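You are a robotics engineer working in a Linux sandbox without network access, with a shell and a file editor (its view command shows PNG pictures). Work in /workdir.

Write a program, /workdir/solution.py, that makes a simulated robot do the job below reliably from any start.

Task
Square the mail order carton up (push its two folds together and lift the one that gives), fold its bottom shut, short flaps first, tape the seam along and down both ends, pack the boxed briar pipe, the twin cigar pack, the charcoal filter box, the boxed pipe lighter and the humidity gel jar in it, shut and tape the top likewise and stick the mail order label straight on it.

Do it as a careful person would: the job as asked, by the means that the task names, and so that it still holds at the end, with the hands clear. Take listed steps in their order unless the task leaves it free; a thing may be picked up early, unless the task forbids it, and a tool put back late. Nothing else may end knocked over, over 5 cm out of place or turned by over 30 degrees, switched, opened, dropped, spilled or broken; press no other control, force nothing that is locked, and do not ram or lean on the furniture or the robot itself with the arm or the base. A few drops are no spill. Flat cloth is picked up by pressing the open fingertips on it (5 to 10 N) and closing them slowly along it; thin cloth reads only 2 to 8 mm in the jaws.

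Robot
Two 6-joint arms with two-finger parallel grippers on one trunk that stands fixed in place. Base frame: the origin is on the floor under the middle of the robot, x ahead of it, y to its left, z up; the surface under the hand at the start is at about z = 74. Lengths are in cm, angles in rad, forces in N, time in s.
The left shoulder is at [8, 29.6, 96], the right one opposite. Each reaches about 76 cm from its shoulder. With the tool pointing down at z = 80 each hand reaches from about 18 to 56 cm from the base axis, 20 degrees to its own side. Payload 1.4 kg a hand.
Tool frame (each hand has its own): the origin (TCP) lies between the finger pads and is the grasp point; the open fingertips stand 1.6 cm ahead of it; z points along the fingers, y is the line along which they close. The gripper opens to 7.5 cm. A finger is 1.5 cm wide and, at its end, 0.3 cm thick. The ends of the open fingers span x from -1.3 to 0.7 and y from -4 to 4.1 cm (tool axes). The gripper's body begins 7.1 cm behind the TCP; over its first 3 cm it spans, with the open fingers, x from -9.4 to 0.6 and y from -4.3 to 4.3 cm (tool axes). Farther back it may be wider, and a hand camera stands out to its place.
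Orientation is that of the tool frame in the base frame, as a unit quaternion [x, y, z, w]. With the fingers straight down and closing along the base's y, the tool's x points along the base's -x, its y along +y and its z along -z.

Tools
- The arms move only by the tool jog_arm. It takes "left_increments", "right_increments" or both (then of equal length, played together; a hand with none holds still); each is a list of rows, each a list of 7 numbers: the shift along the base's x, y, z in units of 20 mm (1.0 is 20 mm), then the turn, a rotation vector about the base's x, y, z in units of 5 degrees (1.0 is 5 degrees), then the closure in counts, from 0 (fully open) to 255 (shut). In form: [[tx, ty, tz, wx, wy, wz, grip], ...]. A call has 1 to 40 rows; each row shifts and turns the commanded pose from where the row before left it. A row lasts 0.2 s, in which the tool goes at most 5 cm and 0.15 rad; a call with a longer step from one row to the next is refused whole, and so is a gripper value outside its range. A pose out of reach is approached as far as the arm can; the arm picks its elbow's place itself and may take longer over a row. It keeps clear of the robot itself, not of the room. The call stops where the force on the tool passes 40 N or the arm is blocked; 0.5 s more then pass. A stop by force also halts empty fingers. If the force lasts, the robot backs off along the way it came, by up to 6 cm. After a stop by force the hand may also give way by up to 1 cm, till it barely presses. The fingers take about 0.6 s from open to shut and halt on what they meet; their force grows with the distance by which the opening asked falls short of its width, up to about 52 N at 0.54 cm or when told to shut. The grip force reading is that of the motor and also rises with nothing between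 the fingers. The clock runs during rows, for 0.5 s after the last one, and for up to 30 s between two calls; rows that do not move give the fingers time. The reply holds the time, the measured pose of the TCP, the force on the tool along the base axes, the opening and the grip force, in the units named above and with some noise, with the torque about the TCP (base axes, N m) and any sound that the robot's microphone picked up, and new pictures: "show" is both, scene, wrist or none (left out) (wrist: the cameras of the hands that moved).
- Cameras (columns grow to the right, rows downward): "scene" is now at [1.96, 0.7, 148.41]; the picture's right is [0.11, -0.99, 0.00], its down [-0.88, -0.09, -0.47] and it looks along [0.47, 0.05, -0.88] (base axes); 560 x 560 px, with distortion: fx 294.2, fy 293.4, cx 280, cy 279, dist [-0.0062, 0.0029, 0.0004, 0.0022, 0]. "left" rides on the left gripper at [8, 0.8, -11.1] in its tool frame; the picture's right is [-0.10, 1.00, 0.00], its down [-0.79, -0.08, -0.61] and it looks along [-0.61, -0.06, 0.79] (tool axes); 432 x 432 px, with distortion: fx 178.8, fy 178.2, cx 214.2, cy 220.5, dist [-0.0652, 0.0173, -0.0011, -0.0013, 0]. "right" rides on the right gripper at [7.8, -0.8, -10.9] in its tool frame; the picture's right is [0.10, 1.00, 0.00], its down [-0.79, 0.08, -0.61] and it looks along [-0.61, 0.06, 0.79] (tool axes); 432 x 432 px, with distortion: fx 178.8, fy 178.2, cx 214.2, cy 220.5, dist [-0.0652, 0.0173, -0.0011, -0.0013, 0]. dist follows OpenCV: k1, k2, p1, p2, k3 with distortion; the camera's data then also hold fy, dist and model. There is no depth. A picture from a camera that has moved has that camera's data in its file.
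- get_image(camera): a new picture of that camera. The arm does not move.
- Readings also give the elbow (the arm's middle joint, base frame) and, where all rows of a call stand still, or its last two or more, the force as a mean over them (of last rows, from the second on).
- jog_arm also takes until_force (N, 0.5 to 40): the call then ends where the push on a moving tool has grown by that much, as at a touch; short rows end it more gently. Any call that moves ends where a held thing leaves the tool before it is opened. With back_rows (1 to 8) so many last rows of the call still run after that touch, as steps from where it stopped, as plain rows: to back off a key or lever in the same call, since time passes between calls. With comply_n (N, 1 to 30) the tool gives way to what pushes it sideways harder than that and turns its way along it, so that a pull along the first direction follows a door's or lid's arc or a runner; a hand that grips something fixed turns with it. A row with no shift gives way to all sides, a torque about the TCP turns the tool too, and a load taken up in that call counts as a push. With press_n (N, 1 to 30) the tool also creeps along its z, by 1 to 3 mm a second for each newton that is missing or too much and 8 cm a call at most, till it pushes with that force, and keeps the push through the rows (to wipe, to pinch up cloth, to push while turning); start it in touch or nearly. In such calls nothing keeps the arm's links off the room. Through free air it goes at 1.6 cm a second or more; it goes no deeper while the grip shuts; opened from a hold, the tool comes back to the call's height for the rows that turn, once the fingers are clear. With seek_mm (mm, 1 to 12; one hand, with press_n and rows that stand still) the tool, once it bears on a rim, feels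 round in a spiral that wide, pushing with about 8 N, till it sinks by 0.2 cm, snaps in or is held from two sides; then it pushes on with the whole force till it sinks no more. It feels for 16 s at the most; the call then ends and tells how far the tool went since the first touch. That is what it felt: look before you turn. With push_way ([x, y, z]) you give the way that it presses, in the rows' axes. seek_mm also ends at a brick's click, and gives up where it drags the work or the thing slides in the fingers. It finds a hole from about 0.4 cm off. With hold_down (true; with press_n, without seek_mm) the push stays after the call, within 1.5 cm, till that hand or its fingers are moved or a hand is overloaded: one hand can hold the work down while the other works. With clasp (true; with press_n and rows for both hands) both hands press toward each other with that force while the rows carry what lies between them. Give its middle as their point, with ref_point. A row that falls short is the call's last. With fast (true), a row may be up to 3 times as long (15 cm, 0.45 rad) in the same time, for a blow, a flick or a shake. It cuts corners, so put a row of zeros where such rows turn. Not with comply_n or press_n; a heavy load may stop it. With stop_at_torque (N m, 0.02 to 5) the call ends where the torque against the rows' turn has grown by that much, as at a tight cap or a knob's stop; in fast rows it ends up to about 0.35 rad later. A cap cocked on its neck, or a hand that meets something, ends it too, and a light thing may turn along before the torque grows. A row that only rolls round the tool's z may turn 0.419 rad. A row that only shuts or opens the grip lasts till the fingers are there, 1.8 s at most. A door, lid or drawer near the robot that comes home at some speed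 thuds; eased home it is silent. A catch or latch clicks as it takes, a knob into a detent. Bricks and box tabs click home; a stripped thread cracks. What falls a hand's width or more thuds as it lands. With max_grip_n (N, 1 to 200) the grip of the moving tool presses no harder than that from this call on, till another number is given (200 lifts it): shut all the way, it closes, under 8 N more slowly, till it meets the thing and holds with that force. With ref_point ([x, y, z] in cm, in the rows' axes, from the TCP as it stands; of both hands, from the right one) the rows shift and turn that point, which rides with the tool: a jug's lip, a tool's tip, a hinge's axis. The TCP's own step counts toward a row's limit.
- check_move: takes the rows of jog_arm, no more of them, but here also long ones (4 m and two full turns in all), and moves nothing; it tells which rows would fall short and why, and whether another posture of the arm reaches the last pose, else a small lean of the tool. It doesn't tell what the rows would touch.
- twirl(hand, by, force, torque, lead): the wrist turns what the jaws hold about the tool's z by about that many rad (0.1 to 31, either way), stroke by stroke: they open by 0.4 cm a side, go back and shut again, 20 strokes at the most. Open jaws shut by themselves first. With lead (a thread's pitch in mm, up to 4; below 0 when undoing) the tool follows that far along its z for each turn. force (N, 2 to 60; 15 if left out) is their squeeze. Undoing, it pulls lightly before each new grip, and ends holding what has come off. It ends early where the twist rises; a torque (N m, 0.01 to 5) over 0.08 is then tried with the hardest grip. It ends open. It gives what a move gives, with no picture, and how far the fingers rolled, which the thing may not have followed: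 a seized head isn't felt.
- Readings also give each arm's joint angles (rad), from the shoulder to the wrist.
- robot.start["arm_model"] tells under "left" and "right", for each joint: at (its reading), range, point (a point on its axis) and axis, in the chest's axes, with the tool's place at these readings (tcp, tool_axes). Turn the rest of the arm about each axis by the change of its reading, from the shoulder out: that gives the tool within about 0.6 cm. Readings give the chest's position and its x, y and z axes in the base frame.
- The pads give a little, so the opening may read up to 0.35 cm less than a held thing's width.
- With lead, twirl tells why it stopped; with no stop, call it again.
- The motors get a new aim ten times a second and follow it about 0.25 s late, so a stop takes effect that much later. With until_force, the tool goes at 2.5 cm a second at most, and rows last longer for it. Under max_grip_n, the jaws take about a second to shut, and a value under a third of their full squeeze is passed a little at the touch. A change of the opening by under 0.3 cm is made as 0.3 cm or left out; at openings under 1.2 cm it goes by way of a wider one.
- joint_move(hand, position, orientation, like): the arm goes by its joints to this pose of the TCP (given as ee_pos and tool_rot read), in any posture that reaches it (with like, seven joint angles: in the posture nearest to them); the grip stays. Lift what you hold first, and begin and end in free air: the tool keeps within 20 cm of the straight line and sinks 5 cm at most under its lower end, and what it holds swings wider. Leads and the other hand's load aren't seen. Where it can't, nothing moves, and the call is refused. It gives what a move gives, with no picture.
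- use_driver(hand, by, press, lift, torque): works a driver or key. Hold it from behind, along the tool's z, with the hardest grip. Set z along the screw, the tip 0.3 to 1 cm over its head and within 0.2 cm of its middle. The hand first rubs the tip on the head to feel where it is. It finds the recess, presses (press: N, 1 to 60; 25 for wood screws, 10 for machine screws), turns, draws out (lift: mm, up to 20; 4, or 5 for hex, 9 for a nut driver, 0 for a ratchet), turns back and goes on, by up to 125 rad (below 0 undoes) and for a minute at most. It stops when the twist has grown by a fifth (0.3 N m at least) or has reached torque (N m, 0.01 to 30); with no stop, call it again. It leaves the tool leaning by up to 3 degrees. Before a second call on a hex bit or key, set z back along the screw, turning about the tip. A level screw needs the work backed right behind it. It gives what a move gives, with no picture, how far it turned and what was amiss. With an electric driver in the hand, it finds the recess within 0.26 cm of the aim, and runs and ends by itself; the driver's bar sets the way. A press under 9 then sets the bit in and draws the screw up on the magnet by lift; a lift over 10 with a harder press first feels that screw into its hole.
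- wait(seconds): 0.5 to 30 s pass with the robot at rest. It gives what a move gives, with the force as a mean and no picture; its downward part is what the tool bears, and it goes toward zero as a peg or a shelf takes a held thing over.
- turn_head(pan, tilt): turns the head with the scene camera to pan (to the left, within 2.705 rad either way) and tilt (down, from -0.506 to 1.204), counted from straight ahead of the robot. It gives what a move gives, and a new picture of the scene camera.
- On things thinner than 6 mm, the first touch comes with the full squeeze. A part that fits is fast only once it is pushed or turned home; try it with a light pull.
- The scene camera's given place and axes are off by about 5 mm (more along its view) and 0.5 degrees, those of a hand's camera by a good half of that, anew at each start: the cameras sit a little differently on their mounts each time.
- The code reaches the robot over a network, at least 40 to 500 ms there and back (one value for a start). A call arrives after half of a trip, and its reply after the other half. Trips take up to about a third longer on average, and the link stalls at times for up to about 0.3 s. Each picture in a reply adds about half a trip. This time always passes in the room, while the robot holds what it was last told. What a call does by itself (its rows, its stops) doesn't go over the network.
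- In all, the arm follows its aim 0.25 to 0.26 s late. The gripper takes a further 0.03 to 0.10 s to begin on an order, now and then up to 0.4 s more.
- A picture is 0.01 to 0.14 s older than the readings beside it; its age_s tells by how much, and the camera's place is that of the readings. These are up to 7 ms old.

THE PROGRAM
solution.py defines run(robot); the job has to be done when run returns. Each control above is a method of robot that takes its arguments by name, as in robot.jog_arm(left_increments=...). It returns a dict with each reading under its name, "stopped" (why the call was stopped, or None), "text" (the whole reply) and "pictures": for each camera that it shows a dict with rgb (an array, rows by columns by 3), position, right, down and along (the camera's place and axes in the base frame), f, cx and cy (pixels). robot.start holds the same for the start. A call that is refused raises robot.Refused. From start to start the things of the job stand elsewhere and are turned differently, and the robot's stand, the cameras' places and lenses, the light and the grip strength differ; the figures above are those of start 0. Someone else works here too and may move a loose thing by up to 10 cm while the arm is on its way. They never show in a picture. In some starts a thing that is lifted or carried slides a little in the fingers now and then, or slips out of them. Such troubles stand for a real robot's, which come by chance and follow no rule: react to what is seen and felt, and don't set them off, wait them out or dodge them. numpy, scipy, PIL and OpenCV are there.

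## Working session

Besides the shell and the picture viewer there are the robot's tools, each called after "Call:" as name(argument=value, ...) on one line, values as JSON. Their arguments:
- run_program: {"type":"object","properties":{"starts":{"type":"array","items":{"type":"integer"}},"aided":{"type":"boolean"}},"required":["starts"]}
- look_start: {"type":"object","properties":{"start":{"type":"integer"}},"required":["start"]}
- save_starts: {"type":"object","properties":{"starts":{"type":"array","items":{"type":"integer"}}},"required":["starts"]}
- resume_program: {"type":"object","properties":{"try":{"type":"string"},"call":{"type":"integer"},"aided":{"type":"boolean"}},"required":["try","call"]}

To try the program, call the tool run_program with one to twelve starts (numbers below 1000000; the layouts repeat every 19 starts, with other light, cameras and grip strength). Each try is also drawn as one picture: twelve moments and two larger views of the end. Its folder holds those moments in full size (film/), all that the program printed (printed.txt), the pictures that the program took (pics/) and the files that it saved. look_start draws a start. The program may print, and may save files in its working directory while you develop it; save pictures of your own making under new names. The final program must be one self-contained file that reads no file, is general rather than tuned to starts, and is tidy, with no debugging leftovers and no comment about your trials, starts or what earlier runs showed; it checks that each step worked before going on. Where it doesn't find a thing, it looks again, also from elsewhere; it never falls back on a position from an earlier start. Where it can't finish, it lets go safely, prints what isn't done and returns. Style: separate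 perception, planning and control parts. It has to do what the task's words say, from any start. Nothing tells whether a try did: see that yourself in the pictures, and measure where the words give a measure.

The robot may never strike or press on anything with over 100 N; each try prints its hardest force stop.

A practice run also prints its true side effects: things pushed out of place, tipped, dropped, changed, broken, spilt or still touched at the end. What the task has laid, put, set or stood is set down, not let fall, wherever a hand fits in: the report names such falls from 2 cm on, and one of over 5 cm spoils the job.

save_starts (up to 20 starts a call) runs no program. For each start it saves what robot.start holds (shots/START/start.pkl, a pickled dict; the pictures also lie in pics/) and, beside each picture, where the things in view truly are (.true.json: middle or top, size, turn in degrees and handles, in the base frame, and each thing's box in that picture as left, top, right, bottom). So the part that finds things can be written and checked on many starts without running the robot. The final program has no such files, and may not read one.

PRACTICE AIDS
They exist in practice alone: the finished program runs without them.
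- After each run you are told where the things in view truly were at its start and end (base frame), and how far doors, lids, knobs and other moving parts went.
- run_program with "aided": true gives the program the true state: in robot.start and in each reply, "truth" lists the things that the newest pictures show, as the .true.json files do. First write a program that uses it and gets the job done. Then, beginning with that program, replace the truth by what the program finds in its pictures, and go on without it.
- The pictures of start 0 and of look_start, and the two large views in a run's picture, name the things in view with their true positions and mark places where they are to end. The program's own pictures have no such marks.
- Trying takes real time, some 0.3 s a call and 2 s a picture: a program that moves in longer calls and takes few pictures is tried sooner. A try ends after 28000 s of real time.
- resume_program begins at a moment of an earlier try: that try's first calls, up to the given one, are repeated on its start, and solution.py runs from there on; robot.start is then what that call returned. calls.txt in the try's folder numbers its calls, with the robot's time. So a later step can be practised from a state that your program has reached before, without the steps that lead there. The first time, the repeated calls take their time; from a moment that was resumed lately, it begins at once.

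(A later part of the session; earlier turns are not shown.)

```bash
cd /workdir; ls; wc src/*.py; cat mk.sh lg.sh; cat src/45_gestures.py src/50_layout.py
```

```text
__pycache__
body.pkl
calq.pkl
cam.py
dev.py
devrun.py
dry.py
dry.txt
dry_new.txt
dry_old.txt
dv.py
e.py
ed.py
end.sh
fitgun.py
fitk.py
from.sh
hand.py
hk.py
idf.py
idf2.py
idf3.py
kin.py
kv.py
lay.py
lg.sh
lib.py
m.py
mk.sh
mont.py
o.sh
ov.py
pics
pr.sh
probe.pkl
rd.py
rp.py
runs
s10.py
s11.py
s12.py
s13.py
s14.py
s2.py
s3.py
s4.py
s5.py
s6.py
s7.py
s8.py
s9.py
scenes.pkl
search1.py
shots
solution.py
solution_087.py
src
src_069
src_072
src_077
src_086
src_087
src_091
src_094
src_101
src_101b
src_102
start0
t.py
t1.py
t2.py
t3.py
t4.py
t5.py
t6.py
t7.py
t8.py
t9.py
tc.py
tc2.py
tc3.pkl
tc3.py
tcal.py
tch.py
tconf.py
tcost.py
tdraw.py
tdry.py
tf.py
tfeed.py
tfind.py
tfirst.py
tg.py
tg2.py
tg3.py
tgap.py
tl.py
tlab.py
tlay.py
tloose.py
tmv.py
tp.py
tp.sh
tplan.py
tq.py
tr.py
tready.py
troll.py
tsee.py
tshare.py
tshot.py
tsk.py
tstage.py
tsurv.py
tv.py
tw.py
twhy.py
v
worlds.pkl
wr.pkl
wr.py
   156    552   4377 src/10_geometry.py
   168   1102   8543 src/15_arm.py
   244   1433  11892 src/20_vision.py
   200   1369  10265 src/25_things.py
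    76    395   3507 src/30_calibration.py
   192   1068   8985 src/35_world.py
   195   1094   9494 src/40_planning.py
   350   2493  18547 src/45_gestures.py
   264   1821  16990 src/50_layout.py
   241   1190  11432 src/60_control.py
   248   1200  12492 src/70_skills.py
   470   1750  22489 src/80_job.py
  2804  15467 139013 total
#!/bin/bash
printf "import sys; sys.path.insert(0,'/workdir')\nimport devrun\nrun=devrun.make($1)\n" > /workdir/solution.py
#!/bin/bash
# lg.sh START FROM TO [run]
r=${4:-$(ls /workdir/runs | sort -V | tail -1 | cut -d_ -f1)}
echo "## $1"; awk -v a=$2 -v b=$3 '$1+0>=a && $1+0<=b' /workdir/runs/${r}_start$1/out.txt | sed 's/; the commanded.*//; s/the arm would meet/meet/; s/ and [0-9.]* rad//; s/err .* > /e/; s/  */ /g' | cut -c1-140
# ======================================================================================
# Planning: gestures
# ======================================================================================

PINCH_DEPTH, PINCH_ASIDE, PINCH_UPRIGHT = 1.3, -3.0, 92
PINCH_STYLES = {"dip": (20, 28, 35, 40), "skew": (-35, -45, -25, -55, -63), "last_dip": (PINCH_UPRIGHT, 88, 84)}
ROLLER = np.array([14.15, -5.1, 2.9])
# Where the heavy gun sags in the fingers, its roller goes so many times as far as its roll.
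SAG_LEVER = 2.1
GUN_CENTRE, GUN_WEIGHT = np.array([2.7, 0.2, 2.9]), 4.0
SLOTS = {PIPE: (-2.9, -4.0, 90, 0.7), CIGARS: (3.3, -4.0, 90, 0.7), FILTERS: (3.3, -7.2, 90, 3.3),
         LIGHTER: (-2.9, -2.0, 90, 4.5), JAR: (3.3, 0.3, 90, 3.3)}
LABEL_SPOT = (3.7, 0.0, -90, 0.3)


def on_flap(inward, half, bend, radius):
    """A point on a flap whose hinge lies `half` from the rim's middle, and the way to push it."""
    return (radius * (sind(bend) * inward + cosd(bend) * Z) - half * inward), cosd(bend) * inward - sind(bend) * Z


@functools.lru_cache(maxsize=None)
def drag(hand, flat):
    """Shut fingertips press on the flat carton, or on the top of the shut one, which then slides with them."""
    def build(ahead, aside, tilt, yaw):
        point = np.array([ahead, SIDE[hand] * aside - flat * WIDTH / 2, 0.8 if flat else 0.4])
        aim = Aim(point, rot_x(-10 * SIDE[hand]) @ rot_z(yaw) @ rot_y(-tilt) @ DOWN)
        return {"enter": [aim.moved(4 * Z), aim.moved(0.7 * Z)], "press": [aim.but(force=-8 * Z)]}

    if flat:
        spots = {"ahead": (0, 8, -8), "aside": (15, 18, 11 if hand == LEFT else 4)}
    else:
        spots = {"ahead": (5, -5, 0), "aside": (9, 7.5, 6)}
    gesture = Gesture(hand, build, **spots, tilt=(0, 20), yaw=(0, -40, 40, -80, 80))
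    levers = np.array([np.hypot(style["ahead"], style["aside"]) for style in gesture.styles])
    return gesture.only(costs=gesture.costs + (not flat) * (levers.max() - levers) / 10)


@functools.lru_cache(maxsize=None)
def push_fold(hand, first=0):
    """Shut fingertips on the creases of the lying carton's folds. The right fold is the one that gives and rises.

    `first` is the angle that the walls have to begin with.
    """
    side = SIDE[hand]

    def build(lean, flip, tilt, along):
        stop = np.array([0, LENGTH / 2 + 0.2, 0.25 + 0.6 * abs(sind(lean))])
        upright = rot_y(-lean) @ DOWN @ rot_z(flip)

        def aim(angle, push=0.0):
            fold = rot_x(-angle) @ (0, -WIDTH - 0.25, -0.3) + (along, -LENGTH / 2, np.interp(angle, (12, 30), (0.8, -0.7)))
            if hand == LEFT:
                return Aim(stop, rot_x(-tilt) @ upright, force=push * unit(fold - stop) * Y - (3 + push / 8) * Z)
            axes = rot_x(np.interp(angle, (15, 40, 85, 120), (tilt, 12, 12, 32))) @ upright
            return Aim(fold, axes, force=np.interp(angle, (0, 8, 30, 50), (-1, 1, 1, 0)) * Z - push * unit(fold - stop))

        start, end = aim(first).relaxed(), aim(66).relaxed()
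        return {"enter": [start.moved(side * 1.5 * Y + 5 * Z), start.moved(side * 0.8 * Y + Z)],
                "land": [aim(first).moved(side * gap * Y) for gap in (0.6, -0.7)] + [aim(first, 4), aim(first, 11)],
                "brace": [aim(8, 11).but(force=aim(8, 11).force * (1, 1, hand == RIGHT))],
                "push": [aim(10, push) for push in (20, 26, 31, 34, 34)],
                "crack": [aim(15, 14), aim(22, 11), aim(30, 8), aim(40, 6)],
                "open": [aim(60, 5), aim(80, 4.5), aim(95, 4), aim(108, 3.5)],
                "leave": [aim(90, 1), aim(78).relaxed(), end, end.moved(side * 2 * Y + 0.7 * Z),
                          end.moved((0, 4, 4) if hand == LEFT else (0, -8, 0.7))]}

    choices = {"tilt": (45, 38), "along": (0,)} if hand == LEFT else {"tilt": (35, 25, 45), "along": (0, 2, -2.5)}
    gesture = Gesture(hand, build, lean=(0, 15, -15, 30, -30, 42), flip=(0, 180), **choices)
    return gesture.only(costs=gesture.costs + [abs(style["lean"]) / 100 + abs(style["along"]) / 20 for style in gesture.styles])


def pinch_axes(dip, skew):
    return rot_y(dip) @ frame(X, -Y) @ rot_y(skew)


def lift_flap(back, height):
    """Pinches the upper flap of the lying carton and swings it up about the edge that lies `back` from the middle."""
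    edge = np.array([back, PINCH_ASIDE, 0])
    from_edge = np.array([PINCH_DEPTH - FLAP - WALL / 2 - back, 0, height])

    def build(dip, skew, last_dip):
        def aim(angle, opening=SHUT, lift=0.0):
            point = edge + rot_y(angle) @ (from_edge + 0.8 * (angle <= dip) * X) + lift * Z
            return Aim(point, pinch_axes(np.interp(angle, (dip, 90), (dip, last_dip)), skew), opening, ref=ZERO)

        mouth = aim(0, WIDE, 0.02 * dip)
        loose = max(1.3, 0.3 + 2.6 * np.tan(np.radians(dip - 6)))
        on_edge = Aim(edge, aim(90).axes, ref=-(rot_y(90) @ from_edge) @ pinch_axes(PINCH_UPRIGHT, skew))
        return {"enter": [mouth.moved(rot_y(dip) @ (-6, 0, 0)), mouth], "hook": [aim(4, loose)],
                "raise": [aim(dip - 14, loose), aim(dip - 8), aim(dip)],
                "swing": [aim(angle, lift=4.5) for angle in np.linspace(dip, 90, 7)], "set": [on_edge.moved(2 * Z - X), on_edge, aim(90)]}

    return Gesture(RIGHT, build, **PINCH_STYLES).only("enter", "raise")


@functools.lru_cache(maxsize=None)
def hold_far_flap():
    """Where lift_flap ends, in the frame of the standing carton's rim."""
    def build(dip, skew, last_dip):
        hold = Aim(np.array([WIDTH / 2 + 0.2, PINCH_ASIDE, FLAP - PINCH_DEPTH]), pinch_axes(last_dip, skew), ref=ZERO)
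        rest = hold.but(axes=pinch_axes(83, skew)).moved(-0.8 * X)
        above = rest.but(opening=4.0).moved((0, -2, 5))
        return {"enter": [above, hold.but(opening=4.0)], "hold": [hold], "rest": [rest], "leave": [above]}

    gesture = Gesture(RIGHT, build, **PINCH_STYLES)
    return gesture.only("hold", costs=gesture.costs + [(PINCH_UPRIGHT - style["last_dip"]) / 25 for style in gesture.styles])


def fold_short_flap(hand, deepest, shear=90):
    """Folds a short flap far in, as it springs half of the way back.

    Open fingers square the walls until the flap is between them; near the held wall they shear them least.
    """
    inward, squaring = -SIDE[hand] * Y, hand == LEFT
    aside = WIDTH * np.array([(1 - sind(shear)) / 4, 0.5 * cosd(shear), 0])

    def build(lean, twist):
        def aim(bend, push=0.0, radius=7.1, opening=SHUT):
            tilt, early = np.interp(bend, (80, 135), (40, 18)), squaring * np.interp(bend, (50, 100), (1, 0))
            point, way = on_flap(inward, LENGTH / 2 + 0.2, bend, radius)
            axes = rot_z(twist - 3 * early) @ rot_y(lean * (early - 1)) @ frame(sind(tilt) * inward - cosd(tilt) * Z, -inward)
            return Aim(point + 3.5 * early * X - 0.4 * Z - 0.5 * way, axes, opening * squaring, push * way, TIP - 0.5 * X)

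        return {"enter": [aim(-20, 0, radius, WIDE).moved(aside) for radius in (12, 7.2)],
                "fold": [aim(bend, 4.0 if bend else 3.0, opening=WIDE * (bend < 45))
                         for bend in (0, 20, 38, 58, 80, (80 + deepest) / 2, deepest)],
                "leave": [aim(deepest - 25, 1), aim(70), aim(30, 0, 11)]}

    return Gesture(hand, build, lean=(8, 16, 24), twist=(0,) if squaring else (0, -15, -30, 15))


@functools.lru_cache(maxsize=None)
def pinch_near_flap(first=0):
    """Holds the near long flap by its left end, with the fingers' backs out of the far flap's way.

    The fold's moment comes with a push that keeps the carton down.
    """
    def build(skew):
        def aim(bend, opening=SHUT, out=0.0, down=0.0):
            point = on_flap(X, WIDTH / 2 + 0.15, bend, 6.3 + 0.6 * out)[0] + (LENGTH / 2 - 1.3 + out) * Y
            axes = rot_y(bend) @ frame(-Z, Y) @ rot_y(skew)
            return Aim(point, axes, opening, -down * Z, ZERO, -down * point[0] / 100 * Y)

        return {"enter": [aim(first, 5.7, 4.5), aim(first, 5.7)], "half": [aim(max(first, bend), down=5) for bend in (20, 40, 55)],
                "fold": [aim(72, down=5), aim(55, down=3)], "rest": [aim(41)], "leave": [aim(41, 3.1, 4)]}

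    return Gesture(LEFT, build, skew=(-76, -82, -70))


@functools.lru_cache(maxsize=None)
def bridge_short_flaps():
    """The fingertips hold the left short flap down and the hand's camera the right one."""
    def build(slew):
        def aim(height, push=0.0):
            axes = rot_z(slew) @ frame(sind(56) * Y - cosd(56) * Z, -Z)
            tip = Aim(np.array([5.3 + 0.09 * slew, 7.4, height]), axes, ref=TIP + 0.6 * X)
            return tip.about(np.array([5.2, 0, -4.5])).but(force=-push * Z)

        return {"enter": [aim(12), aim(6)], "press": [aim(2, 6), aim(0, 9)], "leave": [aim(4), aim(12)]}

    return Gesture(RIGHT, build, slew=(-10, -4))


@functools.lru_cache(maxsize=None)
def draw_far_flap():
    """The outer face of the shut fingers draws the far long flap toward the robot."""
    def build(skew, along):
        def aim(bend, push, tilt, depth, gap=0.0):
            way = rot_y(-max(tilt + 10, bend - 12)) @ -X
            point = on_flap(-X, WIDTH / 2 + 0.15, bend, FLAP)[0] + along * Y - gap * way
            return Aim(point, pinch_axes(90 - tilt, skew), SHUT, push * way, TIP + (-0.3, 0.3 + 0.27 * depth, -depth))

        start = aim(-5, 0, 35, 3, gap=2)
        return {"enter": [start.moved(4 * Z), start],
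                "fold": [aim(10, 7, 35, 2.6), aim(28, 9, 35, 2), *(aim(bend, 9, 30, 1.4) for bend in (45, 60, 73, 86))],
                "leave": [aim(60, 2, 30, 1.4), aim(40, 0, 30, 1.5, gap=2.5)]}

    return Gesture(RIGHT, build, skew=(0, -15, -30), along=(-2.5, -5, -7.5))


def pressing_axes(tilt, lean, slew):
    return rot_z(slew) @ rot_x(-lean) @ frame(-sind(tilt) * X - cosd(tilt) * Z, Z)


@functools.lru_cache(maxsize=None)
def press_long_flaps():
    """The fingers' slanted backs hold both long flaps shut.

    They slide along the seam as they sink, so that the flaps' edges do not catch on them.
    """
    def build(lean, slew):
        def aim(ahead, left, height, push=0.0):
            axes = pressing_axes(np.interp(height, (2, 5), (31, 40)), lean, slew)
            return Aim(np.array([ahead, left, height]), axes, SHUT, -push * Z, np.array([-1.9, 0, 0.5]))

        return {"enter": [aim(-3.6, 2, 11.5), aim(-3.6, 2, 8)],
                "press": [aim(-3.8, 4, 5.3, 6), aim(-4, 5.7, 3.2, 13), aim(-3.3, 6.5, 1, 18), aim(-2.6, 6.5, 0.5, 20)],
                "leave": [aim(-2.6, 6.5, 0.7), aim(-1, 6.5, 3.5)]}

    return Gesture(LEFT, build, lean=(20, 12, 28), slew=(0, -10, 10))


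@functools.lru_cache(maxsize=None)
def steady_carton():
    """Shut fingertips press the closed carton onto the table, so that it stands the tape gun's push."""
    def build(lean, slew, tilt, left):
        aim = Aim(np.array([np.interp(left, (0.5, 4), (3.5, 6.3)), left, 0.6]), pressing_axes(tilt, lean, slew))
        aside = aim.but(point=np.array([7, left, 3.6]))
        return {"enter": [aside], "press": [aim.moved(1.5 * Z), aim, aim.but(force=-20 * Z)], "leave": [aim, aside]}

    return Gesture(LEFT, build, lean=(10, 20, 0, 30), slew=(0, 15, 30), tilt=(34, 25, 42), left=(0.5, -2, 6))


def gun_grip(dip=10, flip=180):
    """The fingers round the handle of the gun that lies on its side, in the gun's frame."""
    return Aim(np.array([-6.0, -1.65, 2.3]), rot_y(-dip) @ DOWN @ rot_z(flip), ref=ZERO)


@functools.lru_cache(maxsize=None)
def take_gun(for_taping):
    def build(dip):
        grip = gun_grip(dip, 180 * for_taping).but(opening=6.5)
        return {"enter": [grip.moved(7 * Z), grip]}

    return Gesture(RIGHT, build, dip=(10,) if for_taping else (30, 20, 40, 8, -8))


@functools.lru_cache(maxsize=None)
def run_tape():
    """The gun's roller goes up the right wall, along the seam and down the left wall, where a tilt cuts.

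    On the left wall the push twists the soft wrist, which a slight turn makes up for.
    """
    grip = gun_grip()

    def build(aside):
        def aim(left, height, pitch, inward=0.0, down=0.0):
            gun = rot_z(np.interp(left, (9, 13), (0, -4))) @ rot_x(pitch) @ np.c_[-Y, Z, -X]
            return Aim(np.array([aside, left, height]), gun @ grip.axes, SHUT, inward * Y - down * Z, (ROLLER - grip.tcp) @ grip.axes)

        wall, top, low = LENGTH / 2 + BOARD + 1.15, 1.4, -6.3
        snug = wall - 0.7
        return {"enter": [aim(-wall - 2.5, -1, 90), aim(-wall - 1.8, low, 90)],
                "first wall": [aim(-wall, low, 90), aim(-wall, low, 90, 7), aim(-wall, -3, 90, 7, -1), aim(-wall, -1, 90, 6, -1)],
                "first edge": [aim(-wall, -0.6, 90, 1, -1), aim(-wall - 0.2, top + 1.2, 90)],
                "landing": [aim(-11.6, top + 1.2, 90), aim(-11.4, top, 90, 0.5, 8)],
                "first half": [aim(-3, top, 80, 1, 9)],
                "second half": [aim(2, top, 70, 1, 9), aim(9.5, top, 44, 1, 9)],
                "second edge": [aim(9.5, top, 44, 1, 9), aim(11.7, top, 40, 0.7, 9), aim(11.9, top, 38, 0, 1),
                                aim(wall + 0.8, top, 38), aim(wall + 0.8, -2.2, 38), aim(snug, -2.2, 38)],
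                "second wall": [aim(snug, -2.2, 38, -6), aim(snug, -3, 38, -7, 1), aim(snug, low, 44, -7, 1)],
< truncated lines 394-530 >
...aw in turns])
    return gesture.only("enter", costs=costs.min(0) * (1 + 4 * (costs.min(0) > costs.min() + 1))), turns[costs.argmin(0)]


def flap_lift(carton):
    """The gesture that stands the lying carton up, its frame, and that frame's offset from the new place."""
    back, height = carton.height - WALL / 2, WIDTH * sind(carton.shear) + 1.5 * BOARD
    return lift_flap(back, height), carton.place.sub(left=-WIDTH * cosd(carton.shear)), WIDTH / 2 + 0.2 - back - height


def beside_tape_gun(gesture, arms, rim):
    """A gesture of the left hand, at the cost of staying clear of the gun's run. Arms that push need more room."""
    run, pressing = run_tape(), gesture is press_long_flaps()
    early = [("press", 1.0, ("enter", "first wall", "first half"))]
    late = [("enter", 2.5, ("second half",)), ("press", 4.5, ("second edge", "second wall", "cut", "leave"))]
    for part, margin, meanwhile in early if pressing else late:
        centres, radii = run.only(*meanwhile).swept(arms[RIGHT], rim, 0)
        gesture = gesture.only("enter", costs=gesture.only(part).rate(arms[LEFT], rim, other=(centres, radii + margin * (radii > 0))))
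    return gesture


def near(place):
    return lambda spot: norm(spot.at() - place.at()) / 60 + abs(spot.yaw - place.yaw) / 200


class Layout:
    """Where the carton is opened, set up, folded, taped and laid down, and the room that this takes."""

    def __init__(self, world, arms):
        self.world, self.arms = world, arms
        self.setting, self.folding, self.taping, self.berths, self.busy = {}, {}, {}, {}, []
        for end in (BOTTOM, TOP):
            rim = (0, 0, 0, standing(ORIGIN, end).height)
            gestures = [hold_far_flap().only("rest"), pinch_near_flap(), fold_short_flap(RIGHT, DEEPEST_FOLD[end]),
                        bridge_short_flaps(), draw_far_flap()]
            self.folding[end] = self.reserve([BLOCK], range(0, 31, 5), [(gesture, rim) for gesture in gestures])
            demands = [(hold_far_flap(), rim), (fold_short_flap(LEFT, DEEPEST_FOLD[end]), rim)]
            demands += [(slot_grasp(name).only("set"), slot) for name, slot in SLOTS.items() if end == TOP]
            self.setting[end] = self.reserve([BLOCK], range(-30, 31, 5), demands, bias=near(self.folding[end]))
            before = (*PRESSING_OFFSET[end], rim[3])
            demands = [(pinch_near_flap().only("rest", "leave"), before), (press_long_flaps(), before),
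                       *((run_tape(), np.add(rim, (0, 0, turned, 0))) for turned in (0, 5 if end == BOTTOM else 2))]
            demands += {BOTTOM: [(tongs(hand).only("enter"), ()) for hand in SIDE],
                        TOP: [(carry_label().only("lay", "rub"), np.add(rim, LABEL_SPOT))]}[end]
            blocks = [BLOCK, *ORIGIN.sub(*PRESSING_OFFSET[end]).put([BLOCK])]
            self.taping[end] = self.reserve(blocks, range(40, 59 if end == BOTTOM else 62, 3), demands, functools.partial(self.steadying, end), bias=self.crossing)
        lift = self.lift_to_setting(Carton(ORIGIN, lying=True, lower=CLOSED), TOP)
        demands = [(tongs(hand).only("lower", costs=tongs(hand).only("enter").rate(arms[hand], self.taping[BOTTOM])), ())
                   for hand in SIDE] + [(lift, ())]
        self.lying = self.reserve([LYING_BLOCK], range(-10, 41, 10), demands, bias=near(self.taping[BOTTOM].toward(self.setting[TOP], 0.5)))
        self.opening = self.reserve_for_opening(world.places[FLAT])
        for name in (CIGARS, PIPE):
            self.berths[name] = self.reserve_berth(name)

    @property
    def packing_block(self):
        return self.setting[TOP].put([BLOCK])

    def crossing(self, spot):
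        """The cost of a seam that points at the left arm, so that the tape gun ends its run there."""
        return 1.2 * shortfall(spot.local(self.arms[LEFT].shoulder)[0] + 4, 20)

    def steadying(self, end, spot):
        return beside_tape_gun(steady_carton(), self.arms, standing(spot.sub(yaw=-3), end).rim).costs.min()

    def room_for_goods(self, spots):
        return TABLE_SIZE[1] / 2 - self.world.table.local(np.array([spot.at() for spot in spots]))[:, 1]

    def reserve(self, blocks, yaws, demands, extra=None, support=None, bias=None):
        spots, obstacles = spots_around(np.arange(34, 52, 2), np.arange(-24, 13, 2), yaws), self.world.obstacles(but=(FLAT, *GOODS))
        costs = footing(self.world, spots, blocks, obstacles, support=support)
        for name in GOODS:
            costs += [0.15 * (gaps(self.world.places[name].at(), spot.put(blocks)) < 6) for spot in spots]
        costs += 0.5 * shortfall(self.room_for_goods(spots), 48)
        if bias:
            costs += [bias(spot) for spot in spots]
        place, _ = choose_place(spots, costs, demands, self.arms, obstacles, extra)
        self.keep_clear(place.put(blocks), [(gesture, place.sub(*offset)) for gesture, offset in demands])
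        return place

    def lift_to_setting(self, carton, end):
        """The lift of the lying carton, at the cost of setting it down in its place."""
        rim, obstacles = standing(self.setting[end], end).rim, self.world.obstacles(but=(FLAT, *GOODS))
        return flap_lift(carton)[0].only(costs=hold_far_flap().rate(self.arms[RIGHT], rim, obstacles))

    def reserve_for_opening(self, flat):
        lying = Carton(ORIGIN, lying=True, shear=OPENED_SHEAR)
        lift, (_, start, ahead) = self.lift_to_setting(lying, BOTTOM), flap_lift(lying)
        demands = [(push_fold(hand).only("enter", "brace", "crack", "open", "leave"), ()) for hand in SIDE] + [(lift, tuple(start))]
        sheet, back = SHAPES[FLAT].bounds, lying.height - WALL / 2
        obstacles, near_by = self.world.obstacles(but=(FLAT, *GOODS)), self.world.bounds(but=(FLAT, *GOODS))

        def on_the_way(spot):
            stations = [flat.toward(spot, part) for part in np.linspace(0, 1, 7)]
            costs = [np.max([drag(hand, True).rate(self.arms[hand], station, obstacles) for station in stations[::3]], 0) for hand in SIDE]
            return np.min(costs, 1).sum() + 2 * shortfall(min(gaps(*station.put([filled(sheet, 1.5)]), near_by).min() for station in stations[1:]), 1.0)

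        place = self.reserve(sheet, range(-30, 21, 5), demands, on_the_way, corners((-6, back), (-12, 12), (0,)), bias=near(flat))
        edge = corners((back - 6, back), (-LENGTH / 2, LENGTH), (3, 5))
        sweep = [place.sub(*start).toward(self.setting[BOTTOM].sub(ahead), part).put([edge])[0] for part in np.linspace(0.2, 1, 5)]
        self.keep_clear(sweep + flat.toward(place, 0.5).put(sheet) + self.setting[BOTTOM].sub(left=5).put([BLOCK]))
        return place

    def keep_clear(self, boxes, gestures=()):
        points = filled(boxes, 2.5)
        self.busy.append(np.c_[points, np.full(len(points), 1.0)])
        for gesture, place in gestures:
            arm = self.arms[gesture.hand]
            style = gesture.rate(arm, place, self.world.obstacles(but=(FLAT, *GOODS))).argmin()
            self.busy.append(np.c_[gesture.swept(arm, place, style)])

    def staging_spots(self, name):
        spots = spots_around(np.arange(20, 68, 2.5), np.arange(4, 62, 2.5), (0,) if name == JAR else range(-90, 90, 30))
        return [spot for spot in spots if self.world.room_on_table(spot.at()) > 3]

    def reserve_berth(self, name):
        """Keeps room for a long box, from where it can be packed."""
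        spots, obstacles = [self.world.places[name]] + self.staging_spots(name), self.world.obstacles(but=(FLAT, *GOODS))
        costs = 3 * self.hindrance(name, spots) + footing(self.world, spots, SHAPES[name].bounds, obstacles)
        costs[1:] += 0.3 + self.room_for_goods(spots[1:]) / 100
        return choose_place(spots, costs, [(self.grasp_for_packing(name), ())], self.arms, obstacles + self.packing_block)[0]

    def hindrance(self, name, spots):
        """How much a good is in the way of the work, or of another good's berth, on each spot."""
        berths = [filled(spot.put(SHAPES[other].bounds), 2.5) for other, spot in self.berths.items() if other != name]
        balls = np.vstack(self.busy + [np.pad(points, ((0, 0), (0, 1))) for points in berths])
        balls = balls[balls[:, 2] - balls[:, 3] < TABLE_Z + 7]
        return np.array([shortfall((gaps(balls[:, :3], spot.put(SHAPES[name].bounds)) - balls[:, 3]).min(), 3.0) for spot in spots])

    def grasp_for_packing(self, name):
        return packing_grasp(name, self.arms[LEFT], standing(self.setting[TOP], TOP))[0]

    def is_aside(self, name):
        return self.hindrance(name, [self.world.places[name]])[0] < 0.4

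    def is_handy(self, name):
        """Whether a good can be packed from where it lies."""
        gesture, obstacles = self.grasp_for_packing(name), self.world.obstacles(but=(FLAT, name)) + self.packing_block
        return gesture.rate(self.arms[LEFT], self.world.places[name], obstacles).min() < gesture.costs.min() + 0.7

    def plan_shift(self, name, gesture, spots, costs, next_gesture, slack=DOABLE, reserved=()):
        """A spot to which the gesture can carry a thing, and at which the next gesture is done well."""
        arm, obstacles = self.arms[gesture.hand], self.world.obstacles(but=(name,), carton=True)
        taken = gesture.only(costs=gesture.rate(arm, self.world.places[name], obstacles))
        if taken.costs.min() > DOABLE:
            return None
        obstacles = self.world.obstacles(but=(name, FLAT)) if spots[0].z > TABLE_Z else [*obstacles, *reserved]
        costs = costs + footing(self.world, spots, SHAPES[name].bounds, obstacles, room=3.2)
        spot, cost = choose_place(spots, costs, [(taken, ()), (next_gesture, ())], self.arms, obstacles)
        if cost > taken.costs.min() + next_gesture.costs.min() + slack:
            return None
        return gesture.only(costs=gesture.rate(arm, spot, obstacles)), spot

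    def plan_staging(self, name):
        """Puts a good aside, if the carton is still flat, and best where it is handy for packing."""
        place, take, early = self.world.places[name], grasp(LEFT, name, level=False).only("enter"), FLAT in self.world.places
        spots = self.staging_spots(name)
        costs = 3 * early * self.hindrance(name, spots) + [norm(spot.at() - place.at()) / 300 for spot in spots]
        wishes = [(self.grasp_for_packing(name), 0.9 if early else DOABLE, self.packing_block)]
        if early and not self.is_aside(name):
            slack = 3 * self.hindrance(name, [place])[0]
            wishes += [(take, min(slack, 1.5), self.packing_block), (take, slack)]
        return next(filter(None, (self.plan_shift(name, take, spots, costs, *wish) for wish in wishes)), None)

    def plan_handover(self, name):
        """The right hand lays a good on the flat carton, within the left one's reach."""
        if FLAT not in self.world.places:
            return None
        spots = spots_around(range(-4, 9, 3), range(-10, 9, 3), (0,) if name == JAR else range(-90, 90, 30))
        spots = [on_flat_carton(self.world.places[FLAT], *spot) for spot in spots]
        return self.plan_shift(name, grasp(RIGHT, name, level=False).only("enter"), spots, 0, grasp(LEFT, name).only("enter"))

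    def is_in_reach(self, name):
        obstacles = self.world.obstacles(but=(name,), carton=True)
        return grasp(LEFT, name, level=False).only("enter").rate(self.arms[LEFT], self.world.places[name], obstacles).min() < DOABLE

    def plan_rake(self, name):
        """The gesture that draws a good nearer, and its frame."""
        place, plans = self.world.places[name], []
        for hand, turned in itertools.product(SIDE, range(-45, 46, 15)):
            toward = replace(place, yaw=heading(place.at() - self.arms[hand].shoulder) + turned)
            length, width, height = SHAPES[name].size
            askew = 0 if name == JAR else toward.yaw - place.yaw
            gesture = rake(hand, 0.5 / max(abs(cosd(askew)) / length, abs(sind(askew)) / width), height)
            cost = gesture.rate(self.arms[hand], toward, self.world.obstacles(but=(name,), carton=True)).min()
            drawn = [Place(*(toward.at(-way)[:2]), place.yaw) for way in (2, 4)]
            cost += 0.1 * footing(self.world, drawn, SHAPES[name].bounds, self.world.obstacles(but=(name,)), room=1).sum()
            plans.append((cost + 0.5 * abs(cosd(askew)) + 0.3 * (hand == RIGHT), gesture, toward))
        return min(plans, key=lambda plan: plan[0])[1:]

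    def better_place(self, yaws, gestures, offset, movers):
        """A place that suits gestures at an offset from the rim so much better that it pays to move the carton; or None."""
        carton, obstacles = self.world.carton, self.world.obstacles()
        rim = np.array([0, 0, 0, carton.height])
        spots = spots_around(np.arange(34, 52, 2), np.arange(-30, 13, 2), yaws)
        costs = footing(self.world, spots, [BLOCK], obstacles) + [near(carton.place)(spot) for spot in spots]
        demands = [(gesture, rim + offset) for gesture in gestures]
        demands += [(mover.only(costs=mover.rate(self.arms[mover.hand], carton.rim)), rim) for mover in movers]
        spot, cost = choose_place(spots, costs, demands, self.arms, obstacles)
        staying = sum(gesture.rate(self.arms[gesture.hand], carton.rim.sub(*offset), obstacles).min() for gesture in gestures)
        return spot if cost + 0.4 < staying else None

    def hold_for_gliding(self, place, upright=False):
        """A hold on the far flap by which the carton can be drawn to a place."""
        hold, rim = hold_far_flap(), replace(place, z=self.world.carton.rim.z)
        costs = hold.only("rest").rate(self.arms[RIGHT], rim, self.world.obstacles())
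        return hold.only("enter", costs=costs + [3 * upright * (style["last_dip"] < 86) for style in hold.styles])

    def plan_squaring(self, end):
        """The first short flap gets past the held flap only if that stands upright. Each hold shears the walls a little more."""
        shear = self.world.carton.shear
        gestures = (self.hold_for_gliding(self.folding[end], upright=True),
                    fold_short_flap(LEFT, DEEPEST_FOLD[end], 90 if shear > 80 else shear - 8))
        return self.better_place(range(-20, 31, 5), gestures, (0, 0, 0, 0), [hold_far_flap().only("rest")])

    def plan_labelling(self, peeling):
        """`peeling` are the costs of the ways to hold the label."""
        return self.better_place(range(30, 106, 5), [lay_label(peeling)], LABEL_SPOT, [drag(hand, False) for hand in SIDE])

    def plan_gun_turn(self):
        """Turns the gun so that the hand can take it as it has to for taping."""
        gun = self.world.places[GUN]
        spots = spots_around(gun.x + np.arange(-12, 7, 2), gun.y + np.arange(-10, 9, 2), gun.yaw + np.arange(0, 91, 6))
        away = np.array([norm(spot.at() - gun.at()) / 60 + (spot.yaw - gun.yaw) / 300 for spot in spots])
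        return self.plan_shift(GUN, take_gun(False), spots, away + self.hindrance(GUN, spots), take_gun(True))
```

```bash
cd /workdir; cat src/40_planning.py
```

```text
# ======================================================================================
# Planning: routes, styles and places
# ======================================================================================

DOABLE, HOPELESS = 2.0, 12.0


def shortfall(value, wanted):
    """0 where there is as much as wanted, 1 where there is none, and growing fast below that."""
    return np.maximum(1 - value / wanted, 0) ** 2


def ball_gaps(centres, other):
    """Distance of points from the nearest of the balls, which are given as centres and radii."""
    sizes = np.ceil(2 * other[1]) / 2
    return np.min([cKDTree(other[0][sizes == size]).query(centres, distance_upper_bound=size + 12)[0] - size
                   for size in np.unique(sizes)], 0).clip(max=12)


def plan_route(arm, start, goal, opening, cargo, obstacles, other):
    """Postures that lead from start to goal clear of everything, or None."""
    def room(joints):
        centres, radii = arm.balls(joints, opening, cargo)
        return (np.min([gaps(centres, obstacles), centres[..., 2] - TABLE_Z, ball_gaps(centres, other) - 2], 0) - radii).min(-1)

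    ends = np.array([start, goal])
    end_room = room(ends)

    def free(joints):
        away = np.abs(joints[:, None] - ends).max(-1)
        return room(joints) > np.minimum((end_room + 3 * away).min(-1) - 0.4, 1.8)

    def passable(first, second):
        return free(np.linspace(first, second, int(np.abs(second - first).max() / 0.04) + 2)).all()

    if passable(start, goal):
        return [goal]
    chance = np.random.default_rng(0)
    seeds = start + np.clip(chance.uniform(-0.4, 1.4, (260, 1)), 0, 1) * (goal - start)
    seeds += chance.normal(0, (0.3, 0.3, 0.3, 0.5, 0.4, 0.5), (260, 6)) * chance.uniform(0.1, 1.3, (260, 1))
    seeds[:, 1] -= chance.uniform(0, 0.4, 260)
    tcps, axes, _, _ = arm.chain(ends)
    escapes = [arm.reach(Aim(tcp + up * Z - back * tool[:, 2], tool, ref=ZERO))
               for tcp, tool in zip(tcps, axes) for up, back in ((4, 0), (9, 0), (0, 5), (6, 6), (14, 4))]
    nodes = np.clip(np.vstack([escapes, seeds]), arm.low + 0.03, arm.high - 0.03)
    nodes = np.vstack([ends, nodes[free(nodes)][:90]])
    lengths = cdist(nodes, nodes, "minkowski", p=2, w=(6, 6, 4, 1, 1, 0.7)) ** 1.15
    for _ in range(300):
        distances, before = dijkstra(lengths, indices=1, return_predecessors=True)
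        if np.isinf(distances[0]):
            break
        path = [0]
        while path[-1] != 1:
            path.append(before[path[-1]])
        blocked = [(i, j) for i, j in zip(path, path[1:]) if not passable(nodes[i], nodes[j])]
        if not blocked:
            return list(nodes[path[1:]])
        for i, j in blocked:
            lengths[i, j] = lengths[j, i] = 0
    return None


class Way(dict):
    """A gesture's aims by part, in one style and at one place."""

    def __init__(self, parts, style, place):
        super().__init__({part: [aim.put(place) for aim in aims] for part, aims in parts.items()})
        self.parts, self.style, self.place = parts, style, place

    def at(self, place):
        return Way(self.parts, self.style, place)

    def gliding(self, part, place):
        """The last aim of a part, as it rides with the thing to another place."""
        return [self.parts[part][-1].put(self.place.toward(place, share)) for share in np.linspace(0, 1, 5)]


class Gesture:
    """What one hand does to a thing, told in the thing's frame, in each of several styles.

    build(**style) gives the gesture's parts as {name: [aims]}. Of the values that a
    choice may take, the earlier ones are preferred.
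    """

    def __init__(self, hand, build, cargo=(), **choices):
        self.hand, self.name, self.cargo = hand, build.__qualname__, cargo
        self.styles = [dict(zip(choices, values)) for values in itertools.product(*choices.values())]
        self.costs = np.array([0.03 * sum(ranks) for ranks in itertools.product(*(range(len(c)) for c in choices.values()))])
        self.ways = [build(**style) for style in self.styles]
        self.rated = list(self.ways[0])

    def only(self, *parts, costs=None):
        """The gesture as rated by some of its parts, or with other costs for its styles."""
        other = copy.copy(self)
        other.rated, other.costs = parts or self.rated, self.costs if costs is None else costs
        return other

    def in_style(self, style):
        return self.only(costs=np.where(np.arange(len(self.ways)) == style, 0, np.inf))

    def table(self, name, styles):
        return np.array([[getattr(aim, name) for part in self.rated for aim in self.ways[k][part]] for k in styles])

    def postures(self, arm, places, styles):
        """Joint angles and the cost of reaching them, by place and style."""
        turns = rot_z(np.array([place.yaw for place in places]))[:, None, None]
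        origins = np.array([(place.x, place.y, place.z) for place in places])[:, None, None]
        tcps = (turns @ self.table("tcp", styles)[..., None])[..., 0] + origins
        joints, margins = arm.posture(tcps, turns @ self.table("axes", styles))
        slack = 0.43 * (joints[..., 2] - 0.24) ** 2
        return joints, shortfall(np.minimum(margins, slack).min(-1) + 0.05, 0.22)

    def rate(self, arm, place, obstacles=(), handled=(), other=None):
        """The cost of each style. The fingers may touch the table and what is handled, which yields once pushed."""
        styles = np.flatnonzero(np.isfinite(self.costs))
        joints, reach = (values[0] for values in self.postures(arm, [place], styles))
        best = np.argsort(reach + self.costs[styles])[:120]
        styles, joints, costs = styles[best], joints[best], np.full(len(self.ways), np.inf)
        opening, forces = self.table("opening", styles[:1]).max(), self.table("force", styles) @ rot_z(place.yaw).T
        centres, radii = arm.balls(joints, opening, self.cargo)
        points, = place.put([self.table("point", styles)])
        near = np.minimum(gaps(centres, handled), centres[..., 2] - TABLE_Z) - radii
        near[norm(centres - points[:, :, None]) < 3.5 + opening / 4] = 9
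        near[np.cumsum(norm(forces), 1) > 0] = 9
        costs[styles] = (self.costs[styles] + reach[best] + shortfall(near.min((1, 2)) + 0.6, 1.6)
                         + shortfall((gaps(centres, obstacles) - radii).min((1, 2)), 2.0))
        told = arm.balls(joints + arm.strain(joints, points, forces), opening, self.cargo)[0] if forces.any() else centres
        costs[styles] += shortfall((gaps(told, TRUNK[:1]) - radii).min((1, 2)) + 0.3, 1.0)
        if other is not None:
            costs[styles] += shortfall((ball_gaps(centres, other) - radii).min((1, 2)) + 0.5, 3.0)
        return costs

    def swept(self, arm, place, style):
        """Centres and radii of the balls of all rated postures."""
        centres, radii = arm.balls(self.postures(arm, [place], [style])[0][0, 0], SHUT, self.cargo)
        return centres.reshape(-1, 3), np.tile(radii, len(centres))

    def way(self, style, place):
        return Way(self.ways[style], style, place)


def side_by_side(left, right, arms, places):
    """A gesture of each hand, at the costs of doing both together at all of the places."""
    def partner(style):
        gesture = right
        for place in places:
            gesture = gesture.only(costs=gesture.rate(arms[RIGHT], place, other=left.swept(arms[LEFT], place, style)))
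        return gesture

    for place in places:
        left = left.only(costs=left.rate(arms[LEFT], place))
    costs = np.full(len(left.costs), np.inf)
    for style in np.argsort(left.costs)[:16]:
        costs[style] = left.costs[style] + partner(style).costs.min()
    return left.only(costs=costs), partner(costs.argmin())


def spots_around(xs, ys, yaws):
    return [Place(*spot) for spot in itertools.product(xs, ys, yaws)]


def choose_place(spots, costs, demands, arms, obstacles, extra=None):
    """The spot, and its cost, at which the demanded gestures are done best.

    Each demand is a gesture and the offset of its frame from the spot; extra(spot) is a further cost.
    """
    likely = np.flatnonzero(costs < costs.min() + 3)
    rough = costs[likely]
    for gesture, offset in demands:
        styles = np.argsort(gesture.costs)[:72]
        reach = gesture.postures(arms[gesture.hand], [spots[k].sub(*offset) for k in likely], styles)[1]
        rough = rough + (reach + gesture.costs[styles]).min(1)
    best = np.inf, likely[0]
    for rank in np.argsort(rough)[:600]:
        k, cost = likely[rank], costs[likely[rank]]
        if rough[rank] > best[0] - 0.03:
            break
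        for gesture, offset in demands:
            if cost < best[0]:
                cost += gesture.rate(arms[gesture.hand], spots[k].sub(*offset), obstacles).min()
        best = min(best, (cost + (extra(spots[k]) if extra and cost < best[0] else 0), k))
    return spots[best[1]], best[0]


def footing(world, spots, boxes, obstacles, room=2.5, support=None):
    """The cost of standing something on each spot: it needs the table under it and room round it."""
    def everywhere(points):
        return points @ rot_z(np.array([spot.yaw for spot in spots])).swapaxes(1, 2) + [[(s.x, s.y, s.z)] for s in spots]

    points = filled(boxes, 4.0)
    feet = np.vstack(boxes) if support is None else support
    return (3 * shortfall(world.room_on_table(everywhere(feet)).min(1) + 1, 3.0)
            + 3 * shortfall(gaps(everywhere(points), obstacles).min(1), room))
```

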